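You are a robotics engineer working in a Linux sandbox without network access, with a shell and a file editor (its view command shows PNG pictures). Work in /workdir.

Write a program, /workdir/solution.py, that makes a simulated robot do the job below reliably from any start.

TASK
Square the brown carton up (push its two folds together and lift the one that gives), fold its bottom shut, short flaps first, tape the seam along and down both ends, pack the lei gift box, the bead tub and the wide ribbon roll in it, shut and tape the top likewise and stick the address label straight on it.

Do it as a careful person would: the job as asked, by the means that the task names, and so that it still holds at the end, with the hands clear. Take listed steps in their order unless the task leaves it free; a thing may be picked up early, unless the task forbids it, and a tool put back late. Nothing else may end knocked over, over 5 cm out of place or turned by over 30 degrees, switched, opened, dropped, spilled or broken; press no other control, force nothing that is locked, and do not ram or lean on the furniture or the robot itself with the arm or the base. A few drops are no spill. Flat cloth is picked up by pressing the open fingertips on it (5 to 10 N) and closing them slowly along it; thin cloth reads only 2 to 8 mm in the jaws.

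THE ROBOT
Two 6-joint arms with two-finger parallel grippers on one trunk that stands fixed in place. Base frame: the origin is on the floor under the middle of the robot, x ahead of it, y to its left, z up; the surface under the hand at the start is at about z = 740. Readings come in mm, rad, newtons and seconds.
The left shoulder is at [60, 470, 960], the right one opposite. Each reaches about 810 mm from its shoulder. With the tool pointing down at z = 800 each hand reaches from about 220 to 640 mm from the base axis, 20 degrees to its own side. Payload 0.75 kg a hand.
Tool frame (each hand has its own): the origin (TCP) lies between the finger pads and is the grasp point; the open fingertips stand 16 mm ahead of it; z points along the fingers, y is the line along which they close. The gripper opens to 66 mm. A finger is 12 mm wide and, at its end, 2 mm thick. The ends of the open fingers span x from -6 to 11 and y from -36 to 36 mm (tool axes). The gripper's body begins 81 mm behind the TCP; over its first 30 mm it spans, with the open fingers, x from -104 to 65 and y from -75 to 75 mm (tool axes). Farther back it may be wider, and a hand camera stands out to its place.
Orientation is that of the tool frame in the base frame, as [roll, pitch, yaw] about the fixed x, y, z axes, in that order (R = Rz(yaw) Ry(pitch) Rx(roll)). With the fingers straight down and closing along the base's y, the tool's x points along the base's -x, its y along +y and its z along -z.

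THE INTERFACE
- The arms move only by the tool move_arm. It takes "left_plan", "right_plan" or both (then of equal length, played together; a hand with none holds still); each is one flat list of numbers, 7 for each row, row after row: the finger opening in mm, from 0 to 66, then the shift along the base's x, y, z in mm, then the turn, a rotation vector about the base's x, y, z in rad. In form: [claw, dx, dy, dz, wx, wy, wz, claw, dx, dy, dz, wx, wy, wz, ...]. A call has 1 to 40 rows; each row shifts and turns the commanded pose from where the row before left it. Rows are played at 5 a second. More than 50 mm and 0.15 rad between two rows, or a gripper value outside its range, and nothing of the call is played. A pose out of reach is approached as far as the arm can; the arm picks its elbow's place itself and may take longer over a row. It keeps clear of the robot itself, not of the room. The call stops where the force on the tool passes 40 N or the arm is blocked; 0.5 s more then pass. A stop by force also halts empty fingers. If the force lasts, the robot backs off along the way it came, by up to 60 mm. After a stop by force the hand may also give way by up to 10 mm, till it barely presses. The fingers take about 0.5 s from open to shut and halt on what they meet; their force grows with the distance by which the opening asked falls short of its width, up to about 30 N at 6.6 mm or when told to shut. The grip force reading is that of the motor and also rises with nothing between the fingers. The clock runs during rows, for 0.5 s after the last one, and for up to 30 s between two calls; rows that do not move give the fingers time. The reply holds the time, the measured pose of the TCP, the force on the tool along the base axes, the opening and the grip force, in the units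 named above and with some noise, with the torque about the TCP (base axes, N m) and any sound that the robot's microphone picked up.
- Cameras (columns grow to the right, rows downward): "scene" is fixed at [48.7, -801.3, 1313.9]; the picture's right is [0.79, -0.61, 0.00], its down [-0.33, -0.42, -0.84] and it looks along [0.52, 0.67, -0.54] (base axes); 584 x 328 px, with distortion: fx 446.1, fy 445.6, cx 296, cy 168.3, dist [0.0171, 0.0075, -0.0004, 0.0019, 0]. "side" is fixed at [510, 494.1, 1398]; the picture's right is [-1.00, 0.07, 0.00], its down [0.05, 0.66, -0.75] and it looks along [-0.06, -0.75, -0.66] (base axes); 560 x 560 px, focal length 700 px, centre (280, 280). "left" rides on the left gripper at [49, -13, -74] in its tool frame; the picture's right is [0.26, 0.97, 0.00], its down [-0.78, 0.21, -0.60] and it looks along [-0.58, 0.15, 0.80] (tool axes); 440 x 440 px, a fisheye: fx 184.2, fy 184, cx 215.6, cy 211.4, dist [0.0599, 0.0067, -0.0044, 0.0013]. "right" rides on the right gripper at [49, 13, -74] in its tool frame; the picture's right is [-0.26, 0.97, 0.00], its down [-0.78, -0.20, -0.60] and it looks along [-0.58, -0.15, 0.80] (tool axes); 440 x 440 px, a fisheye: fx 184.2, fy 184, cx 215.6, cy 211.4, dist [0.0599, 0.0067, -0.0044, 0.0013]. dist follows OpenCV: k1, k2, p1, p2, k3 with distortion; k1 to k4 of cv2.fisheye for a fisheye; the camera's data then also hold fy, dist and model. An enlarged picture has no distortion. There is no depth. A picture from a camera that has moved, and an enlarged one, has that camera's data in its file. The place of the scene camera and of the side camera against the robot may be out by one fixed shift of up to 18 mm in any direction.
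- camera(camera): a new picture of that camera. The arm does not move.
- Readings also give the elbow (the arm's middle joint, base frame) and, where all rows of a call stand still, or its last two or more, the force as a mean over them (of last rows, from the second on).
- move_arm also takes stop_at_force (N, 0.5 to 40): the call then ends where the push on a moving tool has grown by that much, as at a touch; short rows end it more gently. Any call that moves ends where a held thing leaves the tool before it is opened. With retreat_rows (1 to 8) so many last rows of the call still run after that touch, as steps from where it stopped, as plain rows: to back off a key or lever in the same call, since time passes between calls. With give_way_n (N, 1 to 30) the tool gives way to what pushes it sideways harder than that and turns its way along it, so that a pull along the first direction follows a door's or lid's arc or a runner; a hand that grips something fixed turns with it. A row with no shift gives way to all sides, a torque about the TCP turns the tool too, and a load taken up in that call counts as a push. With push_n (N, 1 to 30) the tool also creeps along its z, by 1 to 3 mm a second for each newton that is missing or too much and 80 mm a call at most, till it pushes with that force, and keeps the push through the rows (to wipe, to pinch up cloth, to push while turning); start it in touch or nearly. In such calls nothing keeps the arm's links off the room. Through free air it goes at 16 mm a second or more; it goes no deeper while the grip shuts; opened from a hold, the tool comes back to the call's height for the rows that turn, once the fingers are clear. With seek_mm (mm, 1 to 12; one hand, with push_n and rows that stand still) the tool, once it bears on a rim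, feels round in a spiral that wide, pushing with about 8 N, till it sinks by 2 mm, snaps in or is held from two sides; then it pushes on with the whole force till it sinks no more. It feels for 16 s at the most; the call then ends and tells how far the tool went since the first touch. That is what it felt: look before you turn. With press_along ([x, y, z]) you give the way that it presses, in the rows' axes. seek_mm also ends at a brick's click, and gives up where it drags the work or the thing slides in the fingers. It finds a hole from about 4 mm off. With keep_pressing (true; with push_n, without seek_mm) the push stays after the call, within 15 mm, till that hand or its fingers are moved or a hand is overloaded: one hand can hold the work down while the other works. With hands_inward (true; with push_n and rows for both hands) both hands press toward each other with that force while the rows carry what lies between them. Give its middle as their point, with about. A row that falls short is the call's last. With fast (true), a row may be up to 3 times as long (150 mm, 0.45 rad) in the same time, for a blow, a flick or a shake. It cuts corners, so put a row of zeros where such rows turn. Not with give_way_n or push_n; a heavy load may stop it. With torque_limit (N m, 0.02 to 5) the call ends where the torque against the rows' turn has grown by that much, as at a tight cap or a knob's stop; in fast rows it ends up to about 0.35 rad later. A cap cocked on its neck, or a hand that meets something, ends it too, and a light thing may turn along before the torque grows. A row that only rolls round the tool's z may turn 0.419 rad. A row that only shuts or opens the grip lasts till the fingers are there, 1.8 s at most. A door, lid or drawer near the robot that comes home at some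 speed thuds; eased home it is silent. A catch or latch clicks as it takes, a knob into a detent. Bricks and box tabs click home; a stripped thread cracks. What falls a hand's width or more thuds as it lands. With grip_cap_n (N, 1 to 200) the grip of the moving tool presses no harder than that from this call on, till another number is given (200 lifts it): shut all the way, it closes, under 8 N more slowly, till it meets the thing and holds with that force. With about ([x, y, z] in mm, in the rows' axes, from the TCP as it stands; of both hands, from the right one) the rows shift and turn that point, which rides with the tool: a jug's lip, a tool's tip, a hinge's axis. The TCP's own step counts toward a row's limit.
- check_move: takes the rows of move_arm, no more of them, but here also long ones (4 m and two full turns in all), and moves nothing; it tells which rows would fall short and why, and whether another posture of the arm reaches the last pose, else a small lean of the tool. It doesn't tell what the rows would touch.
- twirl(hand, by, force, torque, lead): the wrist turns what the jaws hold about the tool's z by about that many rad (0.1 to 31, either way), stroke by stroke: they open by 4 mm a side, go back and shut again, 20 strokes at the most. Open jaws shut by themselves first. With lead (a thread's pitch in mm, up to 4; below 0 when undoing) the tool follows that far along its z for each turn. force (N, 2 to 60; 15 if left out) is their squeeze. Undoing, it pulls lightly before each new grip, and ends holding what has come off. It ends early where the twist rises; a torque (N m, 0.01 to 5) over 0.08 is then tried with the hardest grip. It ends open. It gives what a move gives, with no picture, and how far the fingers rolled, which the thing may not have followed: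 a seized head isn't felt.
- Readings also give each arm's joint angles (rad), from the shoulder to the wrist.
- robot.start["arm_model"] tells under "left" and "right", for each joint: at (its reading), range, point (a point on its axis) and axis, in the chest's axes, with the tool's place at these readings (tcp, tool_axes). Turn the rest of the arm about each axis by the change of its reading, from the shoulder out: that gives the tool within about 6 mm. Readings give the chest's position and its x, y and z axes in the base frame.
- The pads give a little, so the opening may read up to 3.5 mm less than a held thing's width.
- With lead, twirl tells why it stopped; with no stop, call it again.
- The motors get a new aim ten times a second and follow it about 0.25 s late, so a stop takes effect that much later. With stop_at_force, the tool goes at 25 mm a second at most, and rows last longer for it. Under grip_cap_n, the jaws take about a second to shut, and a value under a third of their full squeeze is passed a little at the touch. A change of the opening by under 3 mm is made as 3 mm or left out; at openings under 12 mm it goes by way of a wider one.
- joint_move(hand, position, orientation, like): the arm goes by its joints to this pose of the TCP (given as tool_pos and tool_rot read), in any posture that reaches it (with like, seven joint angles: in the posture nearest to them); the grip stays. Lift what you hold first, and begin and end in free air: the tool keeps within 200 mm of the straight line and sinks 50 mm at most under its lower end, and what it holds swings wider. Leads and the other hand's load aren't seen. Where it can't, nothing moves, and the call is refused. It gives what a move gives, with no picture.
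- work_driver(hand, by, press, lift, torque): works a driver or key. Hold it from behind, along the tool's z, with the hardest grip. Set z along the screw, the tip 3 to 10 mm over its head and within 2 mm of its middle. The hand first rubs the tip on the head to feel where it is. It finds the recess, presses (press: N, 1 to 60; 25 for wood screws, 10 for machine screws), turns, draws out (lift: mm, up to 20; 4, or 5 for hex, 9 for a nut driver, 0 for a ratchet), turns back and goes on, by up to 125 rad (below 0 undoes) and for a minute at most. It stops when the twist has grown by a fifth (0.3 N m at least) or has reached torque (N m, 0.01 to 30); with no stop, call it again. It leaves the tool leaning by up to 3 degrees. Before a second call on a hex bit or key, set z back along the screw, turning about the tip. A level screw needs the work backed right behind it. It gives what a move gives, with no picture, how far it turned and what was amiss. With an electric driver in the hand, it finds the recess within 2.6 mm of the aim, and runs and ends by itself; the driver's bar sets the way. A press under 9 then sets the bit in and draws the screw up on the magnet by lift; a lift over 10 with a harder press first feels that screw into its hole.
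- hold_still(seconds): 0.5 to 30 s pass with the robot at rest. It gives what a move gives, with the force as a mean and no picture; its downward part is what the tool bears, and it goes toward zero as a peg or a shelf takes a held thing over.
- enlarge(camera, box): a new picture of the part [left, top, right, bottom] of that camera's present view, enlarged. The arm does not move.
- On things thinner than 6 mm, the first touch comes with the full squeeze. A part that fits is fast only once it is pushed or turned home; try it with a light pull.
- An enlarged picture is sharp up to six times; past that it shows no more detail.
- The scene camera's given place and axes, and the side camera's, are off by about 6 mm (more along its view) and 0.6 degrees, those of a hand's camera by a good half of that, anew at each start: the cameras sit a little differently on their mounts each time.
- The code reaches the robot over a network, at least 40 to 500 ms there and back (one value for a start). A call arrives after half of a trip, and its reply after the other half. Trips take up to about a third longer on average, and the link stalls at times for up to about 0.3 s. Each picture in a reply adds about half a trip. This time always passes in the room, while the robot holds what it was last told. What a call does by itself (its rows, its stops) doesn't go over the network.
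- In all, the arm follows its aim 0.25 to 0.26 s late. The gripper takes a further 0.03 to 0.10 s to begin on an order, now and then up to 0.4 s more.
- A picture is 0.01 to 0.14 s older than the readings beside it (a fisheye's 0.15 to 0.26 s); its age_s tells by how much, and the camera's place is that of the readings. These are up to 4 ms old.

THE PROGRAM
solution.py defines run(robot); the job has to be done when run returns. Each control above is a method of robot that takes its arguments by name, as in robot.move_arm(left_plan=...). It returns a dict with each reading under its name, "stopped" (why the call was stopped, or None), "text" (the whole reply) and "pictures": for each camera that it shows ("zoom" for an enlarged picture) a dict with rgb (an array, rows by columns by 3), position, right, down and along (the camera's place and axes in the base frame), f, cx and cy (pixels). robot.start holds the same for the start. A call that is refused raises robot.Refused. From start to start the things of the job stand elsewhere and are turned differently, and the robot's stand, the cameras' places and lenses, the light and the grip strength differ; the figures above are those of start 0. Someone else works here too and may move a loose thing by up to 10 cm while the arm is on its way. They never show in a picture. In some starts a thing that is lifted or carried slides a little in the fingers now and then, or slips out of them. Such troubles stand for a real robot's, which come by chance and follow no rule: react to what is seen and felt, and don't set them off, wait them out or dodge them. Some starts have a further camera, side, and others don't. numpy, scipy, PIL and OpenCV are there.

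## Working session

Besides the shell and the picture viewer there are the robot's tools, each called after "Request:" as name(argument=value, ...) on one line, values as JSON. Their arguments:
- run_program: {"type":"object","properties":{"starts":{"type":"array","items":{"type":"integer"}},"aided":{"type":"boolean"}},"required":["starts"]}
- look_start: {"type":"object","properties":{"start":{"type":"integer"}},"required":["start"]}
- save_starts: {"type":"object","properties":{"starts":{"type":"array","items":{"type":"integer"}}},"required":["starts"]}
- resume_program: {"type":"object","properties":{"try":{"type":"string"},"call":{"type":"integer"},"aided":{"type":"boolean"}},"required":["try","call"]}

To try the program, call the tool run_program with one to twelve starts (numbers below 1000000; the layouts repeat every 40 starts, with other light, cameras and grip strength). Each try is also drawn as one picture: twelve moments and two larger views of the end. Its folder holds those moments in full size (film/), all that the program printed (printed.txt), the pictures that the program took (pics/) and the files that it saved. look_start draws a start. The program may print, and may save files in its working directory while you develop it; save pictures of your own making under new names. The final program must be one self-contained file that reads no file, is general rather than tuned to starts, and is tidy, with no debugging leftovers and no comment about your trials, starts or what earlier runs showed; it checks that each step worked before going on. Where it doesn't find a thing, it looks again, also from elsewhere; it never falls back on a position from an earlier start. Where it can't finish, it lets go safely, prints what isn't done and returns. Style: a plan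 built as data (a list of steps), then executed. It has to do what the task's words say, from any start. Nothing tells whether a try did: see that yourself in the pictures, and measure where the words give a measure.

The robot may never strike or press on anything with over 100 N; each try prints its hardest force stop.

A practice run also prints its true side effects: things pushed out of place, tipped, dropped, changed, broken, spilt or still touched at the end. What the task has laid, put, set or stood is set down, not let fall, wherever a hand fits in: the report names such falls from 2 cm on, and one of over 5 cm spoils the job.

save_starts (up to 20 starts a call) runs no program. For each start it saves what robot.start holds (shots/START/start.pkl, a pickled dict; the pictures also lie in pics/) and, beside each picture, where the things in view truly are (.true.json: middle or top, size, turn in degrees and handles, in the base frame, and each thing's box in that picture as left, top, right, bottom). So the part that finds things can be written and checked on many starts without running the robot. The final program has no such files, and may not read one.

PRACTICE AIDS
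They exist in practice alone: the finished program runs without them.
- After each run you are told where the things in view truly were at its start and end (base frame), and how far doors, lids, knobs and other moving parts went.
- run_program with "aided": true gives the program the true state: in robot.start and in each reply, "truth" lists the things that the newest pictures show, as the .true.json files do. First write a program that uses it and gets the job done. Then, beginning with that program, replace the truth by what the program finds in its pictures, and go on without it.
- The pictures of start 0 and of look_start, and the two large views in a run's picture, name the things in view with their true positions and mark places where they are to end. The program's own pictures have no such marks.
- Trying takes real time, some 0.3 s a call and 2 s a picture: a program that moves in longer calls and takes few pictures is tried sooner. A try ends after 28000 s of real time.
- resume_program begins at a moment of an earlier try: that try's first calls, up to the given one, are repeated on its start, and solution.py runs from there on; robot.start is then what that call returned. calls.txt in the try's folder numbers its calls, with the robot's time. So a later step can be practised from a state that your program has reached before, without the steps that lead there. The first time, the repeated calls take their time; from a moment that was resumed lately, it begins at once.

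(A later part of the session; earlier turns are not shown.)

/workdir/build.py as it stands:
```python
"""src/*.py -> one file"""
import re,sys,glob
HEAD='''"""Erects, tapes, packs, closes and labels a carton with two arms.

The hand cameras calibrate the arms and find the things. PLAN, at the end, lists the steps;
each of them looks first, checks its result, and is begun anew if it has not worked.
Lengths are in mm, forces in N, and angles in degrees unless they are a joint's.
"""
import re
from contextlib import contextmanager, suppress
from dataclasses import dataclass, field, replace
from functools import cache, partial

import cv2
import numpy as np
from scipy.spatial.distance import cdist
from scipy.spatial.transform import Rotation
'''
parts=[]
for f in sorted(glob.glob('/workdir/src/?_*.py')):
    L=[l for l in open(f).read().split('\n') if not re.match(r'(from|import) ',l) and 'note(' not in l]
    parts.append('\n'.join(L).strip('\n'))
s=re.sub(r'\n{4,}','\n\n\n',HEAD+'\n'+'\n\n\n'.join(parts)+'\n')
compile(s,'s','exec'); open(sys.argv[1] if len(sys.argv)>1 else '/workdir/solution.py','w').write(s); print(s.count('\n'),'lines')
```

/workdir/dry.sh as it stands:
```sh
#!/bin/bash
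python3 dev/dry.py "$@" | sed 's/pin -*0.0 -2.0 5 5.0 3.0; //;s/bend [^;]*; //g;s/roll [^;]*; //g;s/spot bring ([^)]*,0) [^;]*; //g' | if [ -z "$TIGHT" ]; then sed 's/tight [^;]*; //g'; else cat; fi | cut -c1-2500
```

```bash
cd /workdir && sed -n 730,1005p src/f_job.py; cat build.py >/dev/null; (./dry.sh 0 4 10 11 13 39 20 6 > tmp/dry_out.txt 2>&1 &)
```

```text
            self.transfer("left", name, *passing, 60)
        plan = self.packing_plan(name, self.room.things[name][0], self.carton)
        self.park("left")
        self.transfer("right", name, self.carton.pose @ PACKED[name], plan, 172 - PACKED[name].p[2])
        del self.room.things[name]

    # ------------------------------------------------------------ taping

    def gun_plan(self, grips, *guns):
        """Aims over the gun's handle, and round it as the gun goes through some poses."""
        def path(along, *way):
            grasps = [Aim(gun @ Frame(GUN_GRIP + points(along, 0, 0), lean(*way)), 60) for gun in guns]
            return [moved(grasps[0], 65 * UP)] + grasps

        return self.room.choose("right", path, grips, abs(grips.T) @ (0.01, 0.2, 0.02, 0.002), None, ("gun",), [1])

    def grip_gun(self, force, grips, *later):
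        """Shut the right hand on the gun's handle; gives the aims that have it there and in some later poses."""
        self.room.travel(right=self.gun_plan(grips, self.eyes.poses["gun"], *later)[0])
        grips, gun = grips[:, grips[3] == self.room.chosen[3]], self.eyes.confirm("gun", "right")
        for back in (0, 5, 10):   # too wide a grip has a finger on the gun's side plate
            _, *grasps = self.gun_plan((grips.T - (back, 0, 0, 0)).T, gun, *later)
            self.arms.move(right=[Aim(grip=60)] * (4 if back else 0) + [moved(grasps[0], 40 * UP)], speed=60)
            self.arms.settle("right")
            self.arms.move(right=grasps[0], speed=60)
            if (width := self.arms.squeeze("right", force)) < HANDLE_WIDTH + 2.7:
                break
        if abs(width - HANDLE_WIDTH) > 8:
            raise Trouble("the gun's handle is not in the fingers")
        note("width", self.arms["right"].width)
        return [moved(grasp, 0, 0) for grasp in grasps]

    def release_gun(self, gun):
        here = Aim(self.arms["right"].aim.pose, 60)
        self.eyes.put("gun", gun)
        self.arms.move(right=[here] * 4 + [moved(here, 70 * UP)])

    def room_for_gun(self, gun, blocks=None):
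        blocks = blocks or self.room.blocks(without=("gun", "table"))
        return distances(np.c_[gun(GUN_BALLS[:, :3]), GUN_BALLS[:, 3]], blocks).min()

    def gun_way(self, start, goal):
        """As much of the gun's way over the table to a goal as the room and the wrist allow in one go."""
        for shift, turn in sorted(grid((0, 0.5, 1), (0, 0.3, 0.6, 1)).T, key=sum)[:0:-1]:
            way = [Frame(start.toward(goal, done * shift).p, start.toward(goal, done * turn).R) for done in np.linspace(0.2, 1, 5)]
            if min(map(self.room_for_gun, way)) > min(self.room_for_gun(start), self.room_for_gun(goal), 5) - 8:
                with self.room.trying():
                    self.gun_plan(SLIDING_GRIPS, start, *way)
                    return way
        raise Trouble("the gun has no room")

    def shift_gun(self, goal, within=12):
        for _ in range(6):
            start = self.set_upright("gun")
            if length(start.p - goal.p) < within and abs(wrap(start.yaw - goal.yaw)) < 10:
                return
            self.park("left")
            way = self.gun_way(start, goal)
            self.arms.move(right=[moved(aim, 3 * UP) for aim in self.grip_gun(200, SLIDING_GRIPS, *way)], speed=60, turn=25)
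            self.arms.settle("right", within=3)
            self.release_gun(way[-1])
            self.eyes.confirm("gun", "right")
        raise Trouble("the gun does not slide")

    def clear_gun(self):
        """Slide the gun to the right as far as there is room, so that a hand fits beside the carton."""
        x, home, z = self.gun_home.p
        places = [Frame((max(x, 420), y, z)) for y in range(-680, int(home) - 25, 20)]
        self.gun_place = next((place for place in places if self.room_for_gun(place) > 30), self.gun_home)
        self.shift_gun(self.gun_place)

    def restore_gun(self):
        """Slide the gun back to where it was found, or as near to that as the carton lets it."""
        places = [self.gun_home.shifted((0, -aside, 0)) for aside in range(0, 36, 5)]
        self.shift_gun(next((place for place in places if self.room_for_gun(place, self.carton.blocks()) > 5), places[-1]))

    def take_gun(self):
        """Lift the gun with a light grip, so that it swivels nose down till its handle rests on the hand."""
        grasp, = self.grip_gun(12, TAPING_GRIPS)
        self.taken, self.put_back = "gun", partial(self.lay_gun_down, self.eyes.poses["gun"], grasp)
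        del self.room.things["gun"]
        self.hold_gun(GUN_HELD)
        self.arms.move(right=moved(grasp, 190 * UP), speed=70, wait=2)
        self.arms.squeeze("right")
        self.gun_hanging = self.eyes.gun_in_hand(GUN_HELD)
        self.hold_gun(self.gun_hanging)

    def hold_gun(self, in_hand):
        right, self.gun_in_hand = self.arms["right"], in_hand
        right.contact, right.load, right.load_at = in_hand(ROLLER), GUN_WEIGHT, in_hand(GUN_ROLL)
        right.cargo, right.holds = np.column_stack([in_hand(GUN_BALLS[:, :3]), GUN_BALLS[:, 3]]), HANDLE_WIDTH

    def lay_gun_down(self, gun, grasp):
        """Let the gun down nose first, so that it swivels back to level in the fingers."""
        self.room.travel(right=moved(grasp, 190 * UP))
        self.arms.move(right=moved(grasp, 30 * UP), speed=70)
        self.arms["right"].empty()
        self.put_back = None
        self.arms.move(right=grasp, speed=30)
        self.release_gun(gun)

    def stroke(self, carton, legs, before=TAPE_ON):
        """The aims that have the roller over the seam, with the handle slanting the way that it goes,
        though less than asked where the arm would be stretched or come near the robot's stand.
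        The hand keeps its attitude if the gun swivels aside. Once the roller grips the card,
        the hand also returns to its own line, which swivels the gun back."""
        hanging, roller, box = self.gun_hanging, self.gun_in_hand(ROLLER), carton.pose
        upright = np.array([[0, -1, 0], [0, 0, 1], [-1, 0, 0]]) @ rot_y(np.degrees(np.arctan2(hanging.R[2, 0], hanging.R[0, 0])))
        swivel = upright[1] * (upright[1] @ (roller - hanging(ROLLER)))
        aims, less, self.slant_lost = [], np.arange(0, 25, 2), 0
        for (x, z, slant, push), (*_, earlier) in zip(legs, [before] + legs):
            at, rolling = (x, 0, z) + self.felt + self.lead, length(vec(push, earlier)).min() > 4
            poses, i = box @ placed(roller - rolling * swivel, at, rot_y(np.sign(slant) * less - slant) @ upright), 0
            if abs(slant) > 45:
                q, spare = posture("right", poses)
                ease = np.minimum(spare - 28, 200 * (JOINT_RANGE[1, 1] + self.arms["right"].offset[1] - q[:, 1]) - 12)
                i = np.minimum(ease, distances(arm_balls("right", q, HANDLE_WIDTH), PLATFORM[:1]).min(1)).clip(max=0).argmax()
            self.slant_lost = max(self.slant_lost, less[i] * (1 if slant > 0 else 2.5))
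            aims.append(Aim(Frame(poses.p[i], poses.R[i]), 0, box.way(push[0], 0, push[1])))
        return aims

    def taping_plan(self, carton):
        """Make sure that the gun can run over a carton, and give the left hand's holds."""
        self.gun_hanging, self.felt, self.lead = GUN_HELD, TRACK, np.zeros(3)
        self.rolled = TAPE_ON
        self.hold_gun(GUN_HELD)
        try:
            aims = self.stroke(carton, [TAPE_ON] + [legs[-1] for legs in TAPE_START + TAPE_TOP + TAPE_END] + [TAPE_OFF])
            self.room.allow(12 - self.slant_lost * 1.2, "gun")
            self.room.choose("right", lambda _: aims, grid(0), 0, [], ("carton", "gun"), [1])
            return [self.press_top(carton, *part) for part in TAPE_RUN]
        finally:
            self.arms["right"].empty()

    def roll(self, strokes, hold):
        """Follow strokes of the roller. What it misses along a push tells where the carton is; what it misses
        where it is free to go is made up for by aiming beyond. A stroke that has left the seam is made again."""
        def lifted(x, z, slant, push):
            return (*(x, z) - 6 * unit(push), slant, FREE)

        right, box = self.arms["right"], self.carton.pose.inverse()
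        for stroke in strokes:
            x, z, _, push = end = stroke[-1]
            pressed = np.abs((push[0], 0, push[1])) > 4
            again = [lifted(*end), lifted(*self.rolled[:3], push), self.rolled, end] if pressed.any() else [end]
            for legs in [stroke] + [again] * 3:
                aims = self.stroke(self.carton, legs, self.rolled)
                self.arms.move(right=aims, left=[countering(hold, aim) for aim in aims], speed=55, turn=28, wait=1)
                self.hold_gun(self.eyes.gun_in_hand(self.gun_in_hand))
                miss = (x, 0, z) + self.felt - box(right.pose(right.contact))
                note("roll", vec(x, z), miss, self.lead, self.felt)
                if length(right.contact - self.gun_hanging(ROLLER)) > (50 if x > -END else 85):
                    raise Trouble("the gun has slid in the fingers")
                if length(miss * pressed) > 16 or length(right.aim.pose.p - right.pose.p) > 40:
                    raise Trouble("the roller is not on the carton")
                lag = box.way(right.aim.pose(right.contact) - right.pose(right.contact))
                self.lead = np.clip(self.lead + 0.7 * (lag - self.lead) * ~pressed, -14, 14)
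                self.felt = self.felt - miss * pressed * (1, 0, 0.5)
                if abs(miss[1]) < 7 and (pressed.any() or length(miss) < 7):
                    break
            self.rolled = end

    def press_top(self, carton, grip, places, strokes):
        """Left-hand aims over and on the carton's top, as near its middle as the gun's strokes allow."""
        box, beside = carton.pose, self.stroke(carton, sum(strokes, []))

        def path(x, y, heading, tilt, roll):
            aim = Aim(touching(box(x, y, TOP), lean(box.yaw + heading, tilt, roll), -UP), grip, -18 * UP,
                      replace(carton, upper=SHUT))
            return [moved(aim, 65 * UP if grip else 38 * UP)] + [countering(aim, stroke) for stroke in beside]

        options = grid(range(-85, -24, 10), places, range(-20, 21, 10) if grip else range(-75, 1, 15),
                       range(20, GRIPPING + 1, 10), range(0, 360, 180 if grip else 20))
        x, y, heading = options[:3]
        cost = abs(heading) * grip / 6600 + (y - x) / 100
        return self.room.choose("left", path, options, cost, [beside[0]] + beside)[:2]

    def tape(self):
        """Run tape up one end, along the seam and down the other, while the left hand holds the carton."""
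        self.shift_gun(self.gun_place, 30)
        if self.carton.upper == SHUT and self.eyes.sees_tape():
            return
        holds = self.ready(self.taping_plan)
        self.take_gun()
        self.room.travel(right=self.stroke(self.carton, [TAPE_ON])[0])
        for (grip, _, strokes), (over, on) in zip(TAPE_RUN, holds):
            self.approach(left=over)
            self.arms.move(left=[replace(on, push=on.push * grip / 200), on], speed=50)
            self.room.carton = on.carton
            self.roll(strokes, on)
            note("see")
            self.let_go(left=over)
        self.park("left")
        self.arms.move(right=self.stroke(self.carton, [TAPE_OFF]), speed=55, turn=28)
        self.put_back()
        if not self.eyes.sees_tape():
            raise Trouble("the tape has a gap")

    # ------------------------------------------------------------ labelling

    def label_plan(self, carton):
        """How the left hand draws the label off by the end that stands out, and takes it aside to uncover the feeder;
        and how it swings it down about its other end."""
        def pinch(frame, grip, way):
            return Aim(frame @ placed(TIP, vec(LABEL[0] / 2 - LABEL_FREE, 0, 0), lean(*way)), grip, carton=carton)

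        def taking(*way):
            stages = (-48, 40, 66), (-43, 8, 26), (4 * min(self.room.failures, 2), 0, 26), (-15, 2, 0), (-110, 50, 0)
            *aims, off = (pinch(self.eyes.poses["label"] @ Frame((x, 0, z)), grip, way) for x, z, grip in stages)
            return aims + [off, moved(off, off.pose.way(-55, 0, 0) + 60 * UP)]

        def laying(tilt):
            droop = np.radians(84 - 0.7 * tilt)
            stages = [(LABEL_FREE * (1 - np.cos(part * droop)), LABEL_FREE * np.sin(part * droop) + gap, 0)
                      for part, gap in ((1, 40), (1, 10), (0.85, 0), (0.45, 0), (0, 7))]
            stages += [(0, 7, 10), (-12, 8, 10), (-40, 14, 10), (-70, 60, 10)]
            return [pinch(carton.pose @ LABELLED @ Frame(points(x, 0, z)), grip, (turn, tilt, roll)) for x, z, grip in stages]

        ways, tilts = grid(range(-35, 36, 5), range(55, 71, 3), (90, -90)), grid(range(43, 68, 3))
        take = self.room.choose("left", taking, ways, (abs(ways[0]) + abs(ways[1] - 64)) / 12, [], ("label",))
        turn, _, roll = self.room.chosen
        return take, self.room.choose("left", laying, tilts, abs(tilts[0] - 64) / 12, [])

    def take_label(self):
        arms, left = self.arms, self.arms["left"]
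        if left.holds:
            return
        self.room.travel(right=PARKED["right"], left=self.ready(self.label_plan)[0][0])
        self.eyes.confirm("label", "left")
        (over, before, pinch, *away), self.label_way = self.label_plan(self.carton)
        self.room.travel(left=over)
        for aim, speed in ((before, 80), (pinch, 40)):
            arms.move(left=aim, speed=speed)
            arms.settle("left")
        light = self.eyes.feeder_light()
        arms.squeeze("left")
        arms.move(left=away, speed=40)
        note("light", 100 * light, 100 * self.eyes.feeder_light())
        if self.eyes.feeder_light() > 0.8 * light:
            raise Trouble("the label is still on its backing")
        hanging = left.aim.pose(TIP) + self.eyes.poses["label"].way((35, 65), 0, (-15, -50))
        left.cargo, left.holds = np.c_[left.aim.pose.inverse()(hanging), (35, 35)], 0.1

    def lay_label(self):
        """Lay the label on free end first; the right hand holds it down while the left lets go."""
        arms, way = self.arms, self.label_way
        if not arms["left"].holds:
            return
        self.room.travel(right=PARKED["right"], left=way[0])
        arms.move(left=way[1])
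        arms.settle("left")
        arms.move(left=way[2:5], speed=30, wait=1)
        note("see")
        over, *pressing, off = self.dabbing_plan(0)
        self.room.travel(right=over)
        arms.move(right=pressing[:-1], speed=50)
        arms["left"].empty()
        arms.move(left=way[5:6] * 5 + way[6:], speed=30)
        arms.move(right=[pressing[-1], off], speed=50)

    def dabbing_plan(self, *places):
        def path(tilt, roll):
            aims = [Aim(self.carton.pose @ LABELLED @ touching(vec(x, 0, 0), lean(180, tilt, roll), -UP), 44, -6 * UP)
                    for x in places]
            dabs = [[moved(aim, 15 * UP), moved(aim, 0), aim, aim, aim, moved(aim, 15 * UP)] for aim in aims]
            return [moved(aims[0], 40 * UP), *sum(dabs, []), moved(aims[-1], 40 * UP)]

        return self.room.choose("right", path, grid((10, 20, 30), (0, 180)))

    def press_label(self):
        over, *dabs = self.dabbing_plan(45, 20, -22, -46)
        self.room.travel(right=over)
        self.arms.move(right=dabs, speed=50)
        self.park("left")
        if not self.eyes.sees_label(self.carton.pose @ LABELLED):
            raise Trouble("the label does not lie straight")
```

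```bash
cd /workdir && cat src/e_eyes.py
```

```text
from d_sight import *
from functools import partial

# ---------------------------------------------------------------- finding things

LABEL = (114, 76)
# Hue (degrees) and depth of the colours, against the table's.
TINTS = {"brown": (-45, 0.145), "red": (-3, 0.24), "pink": (29, 0.12), "purple": (65, 0.16), "blue": (120, 0.08)}
FACES = np.array([[0, 1, 3, 2], [4, 5, 7, 6], [0, 1, 5, 4], [2, 3, 7, 6], [0, 2, 6, 4], [1, 3, 7, 5]])
CELL = 4
TABLE_MAP = points(np.arange(140, 820, CELL)[:, None], np.arange(-900, 500, CELL), TABLE_Z)


def solid(size, middle=(0, 0, 0), round=False, R=np.eye(3)):
    return Block(Frame(middle, R), size, round)


def stands(pose):
    return abs(pose.R[2, 2]) > 0.5


def posed(pose, blocks):
    return [replace(block, pose=pose @ block.pose) for block in blocks]


@dataclass
class Shape:
    """A thing's colour, its middle's height over the table, the turns to try, and how well it has to fit."""
    colour: str
    height: float
    yaws: tuple
    good: float
    parts: list          # what has the colour
    blanks: list = ()    # what lies on or beside that without it
    bulk: list = ()      # what else the arms have to keep clear of
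    fallen: list = ()    # how it may lie after a fall: its height, and its turns about its length and its width

    def at(self, pose):
        return posed(pose, self.parts), posed(pose, self.blanks)


SHAPES = {
    "carton": Shape("brown", 6, range(-180, 0, 10), 0.86, [solid((372, 251, 8))]),
    "gift box": Shape("purple", 23, range(-180, 0, 10), 0.55, [solid((125, 52, 38))], fallen=[(27, 90, 0)]),
    "bead tub": Shape("blue", 27, [0], 0.45, [solid((48, 48, 46), round=True)], [solid((39, 39, 1), 23 * UP, True)],
                      fallen=[(25, 90, 0), (24, 180, 0)]),
    "ribbon roll": Shape("pink", 24, [0], 0.4, [solid((52, 52, 40), round=True)],
                         [solid((52, 52, 1), 20 * UP, True), solid((52, 52, 1), -20 * UP, True, rot_x(180))],
                         fallen=[(27, 90, 0)]),
    "label": Shape("dark", 75, range(0, 360, 10), 0.55, [solid((118, 120, 75), (26, 0, -37))], [solid((*LABEL, 1))],
                   [solid((*LABEL, 1))]),
    "gun": Shape("red", 29, range(0, 360, 10), 0.7,
                 [solid((128, 19, 30), (-88.5, -17, 0)), solid((73, 73, 1), (35.5, 8.5, 26), True)], [],
                 [solid((108, 108, 56), GUN_ROLL, True), solid((64, 44, 56), ROLLER - (20, -10, 0))],
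                 [(44, 90, -7), (50, -90, -20), (27, 180, -3)]),
    "fallen gun": Shape("red or brown", 0, range(0, 360, 10), 0.6,
                        [solid((134, 20, 31), (-86, -17, 0)), solid((108, 108, 50), GUN_ROLL, True),
                         solid((114, 3, 48), (84, -52, -1), R=rot_z(-9)), solid((24, 24, 46), ROLLER, True)],
                        [solid((100, 62, 1), (22, -4, -28), R=rot_z(-9) @ rot_x(180)),
                         solid((90, 34, 1), (100, -32, -28), R=rot_z(-25) @ rot_x(180))]),
    "table": Shape("table", 0, np.arange(-8, 8.5, 0.5), 0, [solid((16, 900, 0), (8, 0, 0))],
                   [solid((16, 900, 0), (-8, 0, 0))], [solid((800, 2000, 40), (400, 0, -20))]),
    "leaflet": Shape("paper", 0, range(-24, 25, 2), 0, [solid((24, 420, 0), (12, 0, 0))],
                     [solid((24, 420, 0), (-12, 0, 0))], [solid((100, 440, 300), (111, 0, 109), R=rot_y(27))])}


def outlines(block):
    """A block's faces as rows of points, close enough together to follow the lens."""
    if block.round:
        rims = [block.pose((rot_z(np.arange(0, 360, 18))[..., 0] + z * UP) * block.size / 2) for z in (-1, 1)]
        return rims + list(np.stack(rims + [np.roll(rim, 1, 0) for rim in rims[::-1]], 1))
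    corners = block.corners()[FACES]
    return np.linspace(corners, np.roll(corners, -1, 1), 6, endpoint=False, axis=2).reshape(6, -1, 3)


def silhouettes(views, parts, blanks=()):
    """The pixels that some blocks cover in each view; a thin sheet shows only from its front."""
    faces = [(b, face, paint) for paint, blocks in ((1, parts), (0, blanks)) for b in blocks for face in outlines(b)]
    corners, ends = np.concatenate([face for _, face, _ in faces]), np.cumsum([len(face) for _, face, _ in faces])
    for view in views:
        mask, pixels = np.zeros(view.rgb.shape[:2], np.uint8), np.int32(view.pixels(corners) * 16)
        for (block, face, paint), end in zip(faces, ends):
            if block.size[2] > 1 or (view.pose.p - block.pose.p) @ block.pose.R[:, 2] > 0:
                cv2.fillPoly(mask, [pixels[end - len(face):end]], paint, shift=4)
        yield mask


def climb(score, steps):
    """The values near zero with the best score, found by ever shorter steps."""
    best = np.zeros(len(steps))
    top, random = score(best), np.random.default_rng(0)
    for scale in (8, 4, 4, 2, 2, 1, 1, 0.5):
        ways = np.vstack([np.eye(len(steps)), unit(random.normal(size=(5, len(steps))))]) * steps * scale
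        for step in np.stack([ways, -ways], 1).reshape(-1, len(steps)):
            while step.any() and (tried := score(best + step)) > top:
                best, top = best + step, tried
    return best


class Eyes:
    """Finds the things by laying their shapes over the hand cameras' pictures, and enters them in the room."""

    seen_from = None, None   # where the hands were when the carton was last seen
    seen_flaps = Carton.upper
    maybe = ()               # how else it may lie, after a turn that was cut short

    def __init__(self, arms, room):
        self.arms, self.room = arms, room
        self.white, self.clear, self.poses = {}, {}, {}

    # ------------------------------------------------------------ pictures

    def snap(self, *hands):
        self.arms.rest(0.5)
        return [View(self.arms.robot.camera(camera=hand)["pictures"][hand], self.arms[hand]) for hand in hands]

    def look_at(self, at, distance, hands=HANDS, attempt=0, facing=None, beside=()):
        """Pictures of a place from above, facing away from the shoulder if not told how; each attempt tries another side."""
        def path(heading, tilt, roll, far):
            return [Aim(placed(points(49 - 0.2 * far, 0, far - 74), at, lean(heading, tilt, roll)), 66)]

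        aims, sides = {}, range(-45, 46, 15) if facing is None else (-30, 0, 30)
        swing, tilt, roll, far = grid(sides, range(0 if facing is None else 20, 51, 10), range(-150, 181, 30), (0.9, 1, 1.15))
        cost = abs(swing - (0, 30, -30)[attempt % 3]) / 100 + abs(tilt - 30) / 60 + abs(roll) / 150 + abs(far - 1)
        for hand in hands:
            heading = bearing(at - SHOULDER[hand]) if facing is None else facing
            aims[hand] = self.room.choose(hand, path, np.array([heading + swing, tilt, roll, far * distance]), cost,
                                          [*aims.values(), *beside], tips=20)[0]
        self.room.travel(**aims)
        return self.snap(*hands)

    def look_round(self, seed):
        """Pictures from many postures, all high above the table's near half."""
        room, views, random = self.room, [], np.random.default_rng(seed)
        room.things["unseen"] = [solid((820, 2000, 80), (600, 0, 780)), solid((400, 2000, 280), (790, 0, 870))]
        for flip in [1] * 7 + [-1] * 6 + [1] * 7:
            aims = {}
            with suppress(Trouble):
                for hand, side in zip(HANDS, (1, -1)):
                    options = random.uniform((280, 30, 870, -180, 0, -180), (520, 420, 1060, 180, 70, 180), (200, 6)).T
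                    aims[hand] = room.choose(
                        hand, lambda x, y, z, *way: [Aim(Frame(points(x, side * y - 110, z), lean(*way)), 66)],
                        options, np.arange(200) / 1e4, list(aims.values()) or None, flips=[flip])[0]
                room.travel(**aims)
                views += self.snap(*HANDS)
        del room.things["unseen"]
        return views

    # ------------------------------------------------------------ colours and shapes

    def balance(self, views):
        """Learn how each camera shows the table, and what its hand hides."""
        table = points(*grid(range(320, 600, 15), range(-600, 300, 15)), TABLE_Z)[None]
        for hand in HANDS:
            seen = np.concatenate([view.sample(view.rgb, table)[0] for view in views if view.hand == hand])
            low, high = seen.min(1), seen.max(1)
            self.white[hand] = np.median(seen[(low > 100) & (high < 250) & (low > 0.75 * high)], 0)
            self.clear[hand] = past_the_hand(views, hand)

    def tint(self, view):
        """Each pixel's colour as a complex number, which is zero for the table's, and its brightness.
        Where sunlight on card has burnt out the red, that is made up from the green and the blue."""
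        red, green, blue = rgb = np.moveaxis(np.float32(view.rgb / self.white[view.hand]), -1, 0)
        np.maximum(red, 2 * green - blue, out=red, where=(view.rgb[..., 0] > 244) & (blue < 0.9 * green))
        return ((red - green) + 1j * (blue - green)) / (rgb.sum(0) + 0.05), rgb.max(0)

    def likeness(self, view, colour):
        """For each pixel: up to 1 where it shows a colour, down to -1 where not, 0 where that is unknown."""
        tint, light = self.tint(view)
        rosy, pale = np.clip(20 * (tint.real + tint.imag), -1, 1), (abs(tint) < 0.08) & (light > 0.5)
        if colour == "dark":
            like = ((0.72 - light) * 4 - 15 * np.maximum(abs(tint) - 0.06, 0)) * self.clear[view.hand]
        elif colour == "table":
            like = (light - 1 - 0.75 * rosy) * pale
        elif colour == "paper":
            like = np.where(view.rgb.min(-1) > 245, 0.4, rosy * pale)
        elif colour == "white":
            like = -self.likeness(view, "brown") * self.clear[view.hand]
        elif colour == "red or brown":
            like = np.maximum(self.likeness(view, "red"), self.likeness(view, "brown"))
        elif colour == "any":
            like = (abs(tint) / 0.05 - 1) * (light > 0.5)
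        else:
            hue, depth = TINTS[colour]
            tint = tint * np.exp(-1j * np.radians(hue)) / depth
            like = 2 * (tint.real - 2.5 * np.maximum(abs(tint.imag) - 0.12 * abs(tint), 0)) - 1
            like *= (light > 0.15) & ((light > 0.5) | (like > 0))
        return np.float32(np.clip(like, -1, 1))

    def mapped(self, views, colour, height):
        """How much each place on the table shows a colour."""
        seen = np.array([view.sample(self.likeness(view, colour), TABLE_MAP + height * UP) for view in views])
        return seen.clip(-(colour not in TINTS)).sum(0) / ((seen != 0).sum(0) + len(views) / 10)

    def search(self, views, shape, near=0, within=np.inf, tipped=np.eye(3)):
        """The pose in which a shape best covers its colour on a map of the table."""
        found = []
        seen = self.mapped(views, shape.colour, shape.height)
        reach = max(length(block.corners()).max() for block in shape.parts) // CELL * CELL
        cells = points(*np.meshgrid(*[np.arange(-reach, reach + 1, CELL)] * 2, indexing="ij"), 0)
        for yaw in shape.yaws:
            stencil = np.zeros(cells.shape[:2])
            for weight, blocks in zip((1, -1), shape.at(Frame(R=rot_z(yaw) @ tipped))):
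                for block in blocks:
                    outside = block.distance(cells + (weight > 0) * block.pose.p * UP)
                    stencil += (weight - stencil) * np.clip(1 - outside / CELL, 0, 1)
            match = cv2.filter2D(seen, -1, stencil / abs(stencil).sum(), borderType=cv2.BORDER_CONSTANT)
            match -= length(TABLE_MAP - near) > within
            found.append((match.max(), TABLE_MAP.reshape(-1, 3)[match.argmax()], yaw))
        _, at, yaw = max(found, key=lambda entry: entry[0])
        return Frame(at + shape.height * UP, rot_z(yaw) @ tipped)

    def fit(self, views, colour, model, steps, doubt=np.inf):
        """The values with which model(*values) best covers a colour, and how well it does so (0 to 1)."""
        likes = [self.likeness(view, colour) for view in views]

        def score(values):
            masks = silhouettes(views, *model(*values))
            cover = sum(cv2.mean(like, mask)[0] * cv2.countNonZero(mask) for like, mask in zip(likes, masks))
            return cover - 20 * np.sum((values / doubt) ** 2)

        values, right, wrong = climb(score, steps), 0, 30
        for like, mask in zip(likes, silhouettes(views, *model(*values))):
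            beside = cv2.dilate(mask, np.ones((15, 15))) > mask
            right += np.sum(like[mask > 0] > 0)
            wrong += np.sum(like[mask > 0] < 0) + np.sum(like[beside] > 0)
        note("fit", views, model(*values), right / (right + wrong))
        return values, right / (right + wrong)

    # ------------------------------------------------------------ the things

    def put(self, name, pose):
        self.poses[name] = pose
        self.room.things[name] = posed(pose, [*SHAPES[name].parts, *SHAPES[name].bulk])

    def on_table(self, at):
        """How far places lie inside the table's edge."""
        return self.poses["table"].inverse()(at)[..., 0]

    def match(self, views, name, guess):
        """How well a thing fits near a guess, whether that is good enough, and its pose."""
        shape, hidden_by, fallen = SHAPES[name], [], guess.R[2, 2] < 0.5
        if fallen and name == "gun":
            shape, hidden_by = SHAPES["fallen gun"], self.room.carton.blocks()

        def pose(x, y, yaw, rocked):
            return Frame(guess.p + (x, y, 0), rot_z(yaw) @ guess.R) @ placed(GUN_ROLL, GUN_ROLL, rot_z(rocked))

        model = lambda *values: (posed(pose(*values), shape.parts), posed(pose(*values), shape.blanks) + hidden_by)
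        steps = 1, 1, (fallen or len(shape.yaws) > 1) / 2, (name == "gun" and not stands(guess)) / 2
        values, quality = self.fit(views, shape.colour, model, steps)
        note("locate", name, pose(*values), quality)
        if fallen and self.on_table(pose(*values).p) < 0:
            quality = 0
        return quality - 0.05 * fallen, quality > shape.good, pose(*values)

    def locate(self, views, name, *guesses):
        """Enter a thing where it fits best near some guesses; tells whether it is seen there."""
        _, seen, pose = max((self.match(views, name, guess) for guess in guesses), key=lambda match: match[0])
        if seen:
            self.put(name, pose)
        return seen

    def guesses(self, views, name, near):
        """Where a thing would be near a place if it stood upright, and if it had fallen."""
        shape = SHAPES[name]
        yield self.search(views, shape, near, 30)
        for height, roll, pitch in shape.fallen:
            for yaws in np.split(np.arange(0, 360, 10), 3):
                yield self.search(views, replace(shape, height=height, yaws=yaws), near, 220, rot_y(pitch) @ rot_x(roll))

    def survey(self):
        views = []
        for attempt in range(3):
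            views += self.look_round(attempt)
            calibrate(self.arms, views)
            for arm in self.arms.arm.values():
                arm.rebase()
            if self.find_all(views):
                return
        raise Trouble("not all the things are to be seen")

    def find_all(self, views):
        for view in views:
            view.place(self.arms[view.hand])
        self.balance(views)
        for name in ("carton", "gun", "label", "gift box", "bead tub", "ribbon roll"):
            guess = self.search(views, SHAPES[name])
            apart = lambda view: length(view.pose.p - guess.p) + 2 * length(view.pixels(guess.p) - view.centre * (1, 0.6))
            if not self.locate(sorted(views, key=apart)[:6], name, guess):
                return False
        flat, gift, things = self.poses["carton"], self.poses["gift box"], self.room.things
        self.room.carton = Carton(flat, 2).set_down(flat @ Frame(R=rot_x(90)))
        self.put("table", self.search(views, SHAPES["table"], flat.p - (180, 0, 0), 130))
        self.put("leaflet", self.search(views, SHAPES["leaflet"], flat.p + (250, 0, 0), 170))
        toward_tub = np.sign(gift.inverse()(self.poses["bead tub"].p)[1])
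        things["tray"] = posed(gift, [solid((196, 166, 12), (0, 40 * toward_tub, -17))])
        known = np.min([block.distance(TABLE_MAP) for block in self.room.blocks(without=("table",))], 0) < 70
        others = (self.mapped(views, "any", 10) > 0.5) & ~known & (self.on_table(TABLE_MAP) > 20)
        things["others"] = [solid((rows * CELL, columns * CELL, 100), TABLE_MAP[top + rows // 2, left + columns // 2])
                            for left, top, columns, rows, area in cv2.connectedComponentsWithStats(np.uint8(others))[2][1:]
                            if area > 60]
        return True

    def confirm(self, name, hand):
        """A thing's pose, seen from close by. If it is not about as it was, it is sought and the step begun anew."""
        old, aim = self.poses[name], self.arms[hand].aim
        if not self.locate(self.snap(hand), name, old) or length(self.poses[name].p - old.p) > 30:
            new = self.seek(name)
            turned = len(SHAPES[name].yaws) > 1 and abs(wrap(new.yaw - old.yaw, 180)) > 20
            if length(new.p - old.p) > 30 or turned or new.R[2] @ old.R[2] < 0.7:
                raise Trouble(f"the {name} was not where it had been")
            self.room.travel(**{hand: aim, OTHER[hand]: PARKED[OTHER[hand]]})
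        return self.poses[name]

    def seek(self, name):
        """Look for a thing from several sides, ever farther round its last place; the hand on its side of the carton begins."""
        last = self.poses[name].p
        for hand in HANDS if last[1] > self.room.carton.pose.p[1] + 40 else HANDS[::-1]:
            at, views = last, []
            self.room.travel(**{OTHER[hand]: PARKED[OTHER[hand]]})
            for attempt in range(6):
                with suppress(Trouble):
                    views += self.look_at(at, 300 + 10 * attempt, [hand], attempt)
                    at = self.search(views, SHAPES[name], last, 200 + 70 * attempt).p
                if len(views) > 2 and self.locate(views[-3:], name, *self.guesses(views[-3:], name, at)):
                    return self.poses[name]
        raise Trouble(f"the {name} is not to be seen")

    def see_carton(self, views, old, rigid=False, hidden_by=()):
        """The carton as some pictures show it, and how well it fits them."""
        lying = not stands(old.pose)

        def carton(x, y, yaw, angle, *flaps):
            new = replace(old, pose=Frame(old.pose.p + (x, y, 0), rot_z(yaw) @ old.pose.R),
                          upper=tuple(np.add(old.upper, flaps)))
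            return new.opened(max(old.angle + angle, 2)) if lying else replace(new, angle=old.angle + angle)

        limp, loose = SHUT not in (old.upper, old.lower), old.upper != SHUT and not lying
        values, quality = self.fit(views, "brown", lambda *v: [carton(*v).blocks() + list(hidden_by)],
                                   [2, 2, 1, limp and not rigid] + [2 * (loose and not rigid)] * 4, [60] * 4 + [20] * 4)
        note("carton", carton(*values), quality)
        seen = carton(*values)
        return replace(seen, upper=SHUT) if min(seen.upper) > 76 else seen, quality

    def place_carton(self, views):
        """Enter the carton as it is seen. It is also tried with its flaps as they were at the last look,
        and, where it is not as it was left, turned on the brownest place."""
        old, best = self.room.carton, partial(max, key=lambda fit: fit[1])
        fits = [self.see_carton(views, old)]
        if self.seen_flaps != SHUT and np.abs(np.subtract(old.upper, self.seen_flaps)).max() > 20:
            carton, quality = self.see_carton(views, replace(fits[0][0], upper=self.seen_flaps))
            fits.append((carton, quality - 0.01))
        for lost in (old, *self.maybe) if self.maybe or max(quality for _, quality in fits) < 0.93 else ():
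            brown = cv2.blur(self.mapped(views, "brown", lost.pose.p[2] - TABLE_Z), (50, 50))
            at = (*TABLE_MAP.reshape(-1, 3)[brown.argmax(), :2], lost.pose.p[2])
            turned = [replace(lost, pose=Frame(at, rot_z(turn) @ lost.pose.R)) for turn in (-55, 0, 55)]
            fits.append(self.see_carton(views, best(self.see_carton(views, guess, True) for guess in turned)[0]))
        carton, quality = best(fits)
        if quality > SHAPES["carton"].good:
            self.room.carton, self.seen_flaps, self.maybe = carton, carton.upper, ()
            self.seen_from = [self.arms[hand].aim for hand in HANDS]
        return quality > SHAPES["carton"].good

    def find_carton(self):
        """Look at the carton, unless the hands have not moved since the last look."""
        views = []
        for attempt in range(3):
            if all(aim is self.arms[hand].aim for aim, hand in zip(self.seen_from, HANDS)):
                return
            views += self.look_at(self.room.carton.pose.p, 340, attempt=attempt)
            if self.place_carton(views[-4:]):
                return
        raise Trouble("the carton does not look as it should")

    def sees_tape(self):
        """Whether the seam, and both ends below it, are everywhere redder than the card on either side, or gleam."""
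        def standing_out(view, places, image=None):
            seen = view.sample(cv2.blur(np.float32(self.tint(view)[0].real if image is None else image), (3, 3)), places)
            return seen[..., :4].mean(-1) - np.median(seen[..., 4:], -1)

        box = self.room.carton.pose
        left, = self.look_at(box(-50, 0, 0), 320, ["left"])
        right, = self.look_at(box(200, 0, 0), 220, ["right"], 0, box.yaw + 150)
        if self.place_carton([left, right]) and self.room.carton.upper != SHUT:
            return False
        box, down, across = self.room.carton.pose, vec(12, 26, 40)[:, None], vec(-15, -9, 9, 15, -46, -38, 38, 46)
        seam = box(np.linspace(-102, 102, 14)[:, None], across, TOP)
        gleam = standing_out(left, seam, np.log(left.rgb.sum(-1) + 1) / 5)
        taped = np.r_[np.max([standing_out(left, seam), standing_out(right, seam), gleam], 0),
                      standing_out(left, box(-END, across, TOP - down)), standing_out(right, box(END, across, TOP - down))]
        note("tape", 1000 * taped)
        return taped.min() > 0.015

    def sees_label(self, goal):
        """Whether the label lies about straight at a place."""
        label = lambda x, y, yaw: [posed(goal @ Frame((x, y, 0), rot_z(yaw)), [solid((*LABEL, 1))])]
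        values, quality = self.fit(self.look_at(goal.p, 240, ["right"]), "white", label, (1, 1, 0.5))
        note("label", values, quality)
        return quality > 0.5 and abs(values[2]) < 10

    def feeder_light(self):
        """How bright the place is where the label lies on its feeder."""
        view, = self.snap("left")
        places = self.poses["label"](*grid(range(0, 50, 8), range(-24, 25, 8)), 0)
        return np.median(view.sample(self.tint(view)[1], places[None]))

    def gun_in_hand(self, old):
        """How the gun sits in the fingers now."""
        view, = self.snap("right")
        tool = view.pose @ (view.mount @ self.arms["right"].camera_error).inverse()
        pose = lambda *v: old @ placed(GUN_GRIP, GUN_GRIP + v[:3], rot(np.radians(v[3:])))
        values, quality = self.fit([view], "red", lambda *v: SHAPES["gun"].at(tool @ pose(*v)), np.full(6, 0.4), 3)
        note("gun", pose(*values), quality)
        if quality < SHAPES["gun"].good:
            raise Trouble("the gun is not in the hand")
        return pose(*values)
```

```bash
cd /workdir && sed -n 95,313p src/c_room.py
```

```text
    def blocks(self):
        blocks = [Block(self.wall(i), (length, CARD, height)) for i, (length, height) in enumerate(WALLS)]
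        for end in (1, -1):
            blocks += [Block(self.flap(i, end=end) @ Frame((0, 0, FLAP / 2)), (length - 6, CARD, FLAP))
                       for i, (length, _) in enumerate(WALLS)]
        return blocks

    def opened(self, angle):
        """The same carton opened to another angle, with its first wall where it is."""
        other = replace(self, angle=angle)
        return replace(other, pose=other.pose.shifted(self.wall(0).p - other.wall(0).p))

    def set_down(self, pose, height=0):
        """The same carton in another pose, raised or sunk till it stands so high above the table."""
        lowest = min(block.corners()[:, 2].min() for block in replace(self, pose=pose).blocks())
        return replace(self, pose=pose.shifted((TABLE_Z + height - lowest) * UP))

    def renamed(self):
        """The same carton, with its axes turned so that its ends change names."""
        swap = lambda flaps: tuple(flaps[i] for i in (2, 1, 0, 3))
        return Carton(self.pose @ Frame(R=rot_x(180)), 180 - self.angle, swap(self.lower), swap(self.upper))


# ---------------------------------------------------------------- the tape gun
# Its axes, as it lies: x from the handle to the nose, y the way that the tape trails, z up.

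GUN_GRIP, GUN_ROLL, ROLLER = vec(-43, -17, -4), vec(35.5, 8.5, -1), vec(141.5, -50.5, -1)
ROLLER_RADIUS, GUN_WEIGHT, HANDLE_WIDTH = 12.0, 3.0, 21.8
PADS = vec(8, 0, 2)   # the point in the tool frame that it swivels about
GUN_HELD = placed(GUN_GRIP, PADS, rot_y(-49) @ np.diag([1, -1, -1]))   # about how it hangs from there
GUN_BALLS = np.array([(x, -17, 0, 22) for x in (-140, -115, -90, -65)]
                     + [(*(GUN_ROLL + rot_z(a)[:, 0] * 28), 34) for a in range(0, 360, 60)]
                     + [(x, y, -26, 12) for x in (-30, 0, 30, 60) for y in (-20, 15)]
                     + [(x, y - x / 2, -26, 12) for x in (80, 100, 120) for y in (14, 32)]
                     + [(*(ROLLER + (0, 0, z)), 5) for z in (-26, 22)])


# ---------------------------------------------------------------- choosing postures and ways

PARKED = {"left": Aim(Frame((370, 330, 1000), lean(-20, 0)), 66), "right": Aim(Frame((370, -470, 1000), lean(20, 0)), 66)}


class Room:
    """What stands round the arms, and the choice of postures and ways that keep clear of it."""

    ENOUGH = vec(25, 12, 12, 12)   # spare reach (mm), wrist bend and joint travel (degrees), room (mm)
    SAFE, BARE = vec(-3, -5, -3, -5), vec(-7, -7, -6.5, -8)   # the least of these to plan on, and to make do with
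    least = BARE
    strain, limit = 0, np.inf      # how awkward a plan is so far, and from where on it is given up
    failures = 0                   # how often the present step has failed; other postures are then tried

    def __init__(self, arms):
        self.arms = arms
        self.things = {"robot": PLATFORM, "table": [Block(Frame((600, 0, TABLE_Z - 20)), (800, 2000, 40))]}
        self.carton = None

    def blocks(self, carton=None, without=()):
        carton = carton or self.carton
        things = dict(self.things, carton=carton.blocks() if carton else [])
        return [block for name, blocks in things.items() if name not in without for block in blocks]

    def balls(self, hand, aim=None):
        arm = self.arms[hand]
        aim = aim or arm.aim
        return arm_balls(hand, posture(hand, aim.pose, aim.flip)[0], max(aim.grip, arm.holds), arm.cargo)

    def strains(self, margins):
        return (np.maximum(1 - margins / self.ENOUGH, 0) ** 2).sum(-1) + 99 * (margins < self.least).any(-1)

    def allow(self, room, what):
        self.bear(self.strains(vec(99, 99, 99, room)), what)

    def bear(self, strain, what):
        self.strain += strain
        if strain >= 99 or self.strain >= self.limit:
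            raise Trouble(f"the {what} has no room")

    @contextmanager
    def trying(self):
        """Try a part of a plan that has alternatives."""
        before = self.strain
        try:
            yield
        except Trouble:
            self.strain = before

    def choose(self, hand, path, options, cost=0, beside=None, without=(), flips=(1, -1), tips=-9):
        """Of the lists of aims path(*option), one for each column of options, the easiest to follow.

        With beside, the other hand follows those aims meanwhile; if it is empty, that hand is left out.
        The fingertips may touch things, unless tips gives the room for them to keep.
        """
        arm, other = self.arms[hand], OTHER[hand]
        flip = np.repeat(flips, options.shape[1])
        whim = 0.1 * max(self.failures - 1, 0) * np.random.default_rng(self.failures).random(options.shape[1])
        cost = np.tile(cost + whim - np.min(cost + whim), len(flips)) + 0.03 * (flip != arm.aim.flip)
        options, count = np.tile(options, len(flips)), len(flip)
        aims = path(*options)
        beside = [self.arms[other].aim] if beside is None else beside
        solved = [posture(hand, aim.pose.shifted(np.zeros((count, 3))), flip) for aim in aims]
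        q, reach = np.array([q for q, _ in solved]), np.min([spare for _, spare in solved], 0) - 8
        low, high = JOINT_RANGE.T + arm.offset
        travel = np.degrees(np.minimum(q - low, high - q).min((0, 2))) - 7
        travel -= 99 * (np.abs(np.diff(q, axis=0)).max((0, 2), initial=0) > 2)
        margins = np.column_stack([reach, np.degrees(abs(q[..., 4]).min(0)) - 17, travel, np.full(count, 99)])

        @cache
        def around(i):
            """What is in the way of an aim, and the other arm as commanded, which the robot itself keeps clear of."""
            blocks = self.blocks(aims[i].carton, without)
            if not beside:
                return blocks, None, None
            aim = beside[min(i, len(beside) - 1)]
            commanded = self.arms[other].pushing(posture(other, aim.pose, aim.flip)[0], aim.push)
            return blocks, self.balls(other, aim), arm_balls(other, commanded, aim.grip)

        unseen, strains = np.ones(count, bool), lambda: self.strains(margins) + cost
        spare = min(99, self.limit - self.strain)
        while unseen[best := strains().argmin()] and strains()[best] < (worst := strains()[~unseen].min(initial=spare)):
            some = np.flatnonzero(unseen)[np.argsort(strains()[unseen], kind="stable")[:64]]
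            unseen[some] = False
            for i in np.arange(-1, len(aims) - 1) % len(aims):
                some = some[strains()[some] < worst]
                if len(some):
                    balls = arm_balls(hand, q[i, some], max(aims[i].grip, arm.holds), arm.cargo)
                    balls[..., 3] = np.maximum(balls[..., 3], tips)
                    room = distances(balls, *around(i)[:2])
                    room = np.where((balls[..., 3] < 6) & (room > 0), 99, room).min(1)
                    balls = arm_balls(hand, arm.believed(q[i, some], aims[i].push), aims[i].grip, grown=False)
                    room = np.minimum(room, distances(balls[:, :-LINK_BALLS], PLATFORM[:1]).min(1) - 12)
                    if beside and np.any(aims[i].push):
                        balls = arm_balls(hand, arm.pushing(q[i, some], aims[i].push), aims[i].grip)
                        room = np.minimum(room, distances(balls, [], around(i)[2]).min(1) - 6)
                    margins[some, 3] = np.minimum(margins[some, 3], room)
        self.margins, self.chosen = margins[best], options[:, best]
        self.bear(strains()[best], f"{hand} arm")
        return [replace(aim, flip=flip[best]) for aim in path(*self.chosen)]

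    def best_spot(self, plan, spots, cost, patience=45):
        """Of the columns of spots, one where plan(*spot) is easy for its cost: sought at random, and round the best."""
        scaled = spots.T / (np.ptp(spots, axis=1) + 1)
        untried = list(np.argsort(cost.argsort().argsort() * np.random.default_rng(0).random(len(cost)) ** 2))
        best, idle = None, 0
        while untried and (best is None or idle < patience):
            i = untried.pop(0 if best is None or idle % 3 else length(scaled[untried] - scaled[best]).argmin())
            self.strain, self.least, idle = 0, self.SAFE, idle + (cost[i] < self.limit)
            with suppress(Trouble):
                self.bear(cost[i], "carton")
                plan(*spots[:, i])
                best, idle, self.limit = i, 0, self.strain - 0.02
        self.limit, self.least = np.inf, self.BARE
        if best is None:
            raise Trouble("there is no free place on the table")
        return spots[:, best]

    def way(self, hand, aim, others):
        """Postures that lead to an aim through free air: straight, or else up, round and down again."""
        arm, blocks, random = self.arms[hand], self.blocks(), np.random.default_rng(0)
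        start, end = arm.q, posture(hand, aim.pose, aim.flip)[0]

        def room(q, wide=0):
            balls = arm_balls(hand, q, max(aim.grip, arm.holds), arm.cargo)
            balls[..., 3] = np.maximum(balls[..., 3], 10) + wide * (abs(q[..., 4:5]) < 0.25)
            return balls[..., :3], distances(balls, blocks, others)

        def clear(q, slope):
            """Parts that begin or end close to something have to draw away from it steadily."""
            places, left = room(q, 200 * slope)
            needed = [there - 2 + slope * length(places - place) for place, there in ends]
            return np.all(left >= np.minimum(10 if slope else 0, np.minimum(*needed)))

        def detour(spread):
            slants = random.normal(0, random.choice((0.25, 2 * spread)), (2, 3))
            rises = random.uniform(-50, 220, (2, 1)).clip(0, 700 * spread) * unit(UP + slants)
            up, down = (posture(hand, at.pose.shifted(rise), at.flip)[0] for at, rise in zip((arm.aim, aim), rises))
            between = up + random.random() * (down - up) + spread * random.normal((0, -0.7, 0, 0, 0, 0))
            low = np.min([np.maximum(JOINT_RANGE[:, 0] + 0.15, (-2, -2, 0.5, -3, -3, -3)), start, end], 0)
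            high = np.max([JOINT_RANGE[:, 1] - 0.15, start, end], 0)
            corners = np.clip([start, up, between, down, end], low, high)
            return corners, np.r_[0, np.cumsum(np.abs(np.diff(corners, axis=0) * (2, 2, 2, 1, 1, 1)).max(1) + 1e-6)]

        ends = room(start), room(end)
        for slope, spread in grid((0.15, 0.03, 0), (0, 0.1, 0.2, 0.2, 0.3, 0.3, 0.4, 0.4, 0.6, 0.6, 0.9)).T:
            for corners, along in sorted((detour(spread) for _ in range(40 if spread else 1)), key=lambda d: d[1][-1]):
                at = lambda parts: np.column_stack([np.interp(parts * along[-1], along, c) for c in corners.T])
                if all(clear(at(np.linspace(0, 1, n)[1:-1]), slope) for n in (10, int(along[-1] / 0.035) + 3)):
                    steps = np.r_[0.3, 0.7, np.ones(int(along[-1] / 0.11)), 0.7, 0.3]
                    return at(np.cumsum(steps) / steps.sum())
        raise Trouble(f"the {hand} arm finds no free way")

    def travel(self, **aims):
        """Bring the hands to their aims, together where their ways lie apart."""
        ways, sweeps = {}, {}
        free = lambda hand: distances(self.balls(hand, aims[hand]), [], self.balls(OTHER[hand])).min()
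        order = sorted(aims, key=free, reverse=True)
        if len(order) == 2 and free(order[0]) < 15:
            self.travel(**{order[1]: PARKED[order[1]]})
        for hand in order:
            arm, other = self.arms[hand], OTHER[hand]
            arm.trim = np.zeros(6)
            qs = self.way(hand, aims[hand], self.balls(other, aims[other] if other in ways else None))
            ways[hand] = [Aim(chain(hand, q)[0], aims[hand].grip, q=q) for q in qs]
            sweeps[hand] = arm_balls(hand, np.vstack([arm.q, qs[::-2]]), 66, arm.cargo).reshape(-1, 4)
        straight = {hand: [i for i, aim in enumerate(way) if abs(aim.q[4]) < 0.22] for hand, way in ways.items()}
        apart = len(ways) < 2 or distances(sweeps["left"], [], sweeps["right"]).min() > 5
        if ways and apart and not any(straight.values()):
            self.arms.move(**ways, speed=240, turn=42)
            ways = {}
        for hand, way in ways.items():
            done = 0
            for i in straight[hand] + [len(way)]:
                if i > done and i - 1 not in straight[hand]:
                    self.arms.move(**{hand: way[done:i]}, speed=240, turn=42)
                    done = i
                if i < len(way) and (i + 1 not in straight[hand] or i % 6 == 0):
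                    self.arms.swing(hand, way[min(done, i):i + 2])
                    done = i + 2
        for hand in aims:
            self.arms.check_place(hand)
```

```bash
cd /workdir && sleep 200; cat tmp/dry_out.txt | cut -c1-700; grep -h "END\|TROUBLE\|BAD" /tmp/dry{0,4}/log.txt | head
```

```text
383 END t1498 20:09
366 END t1426 20:09
```

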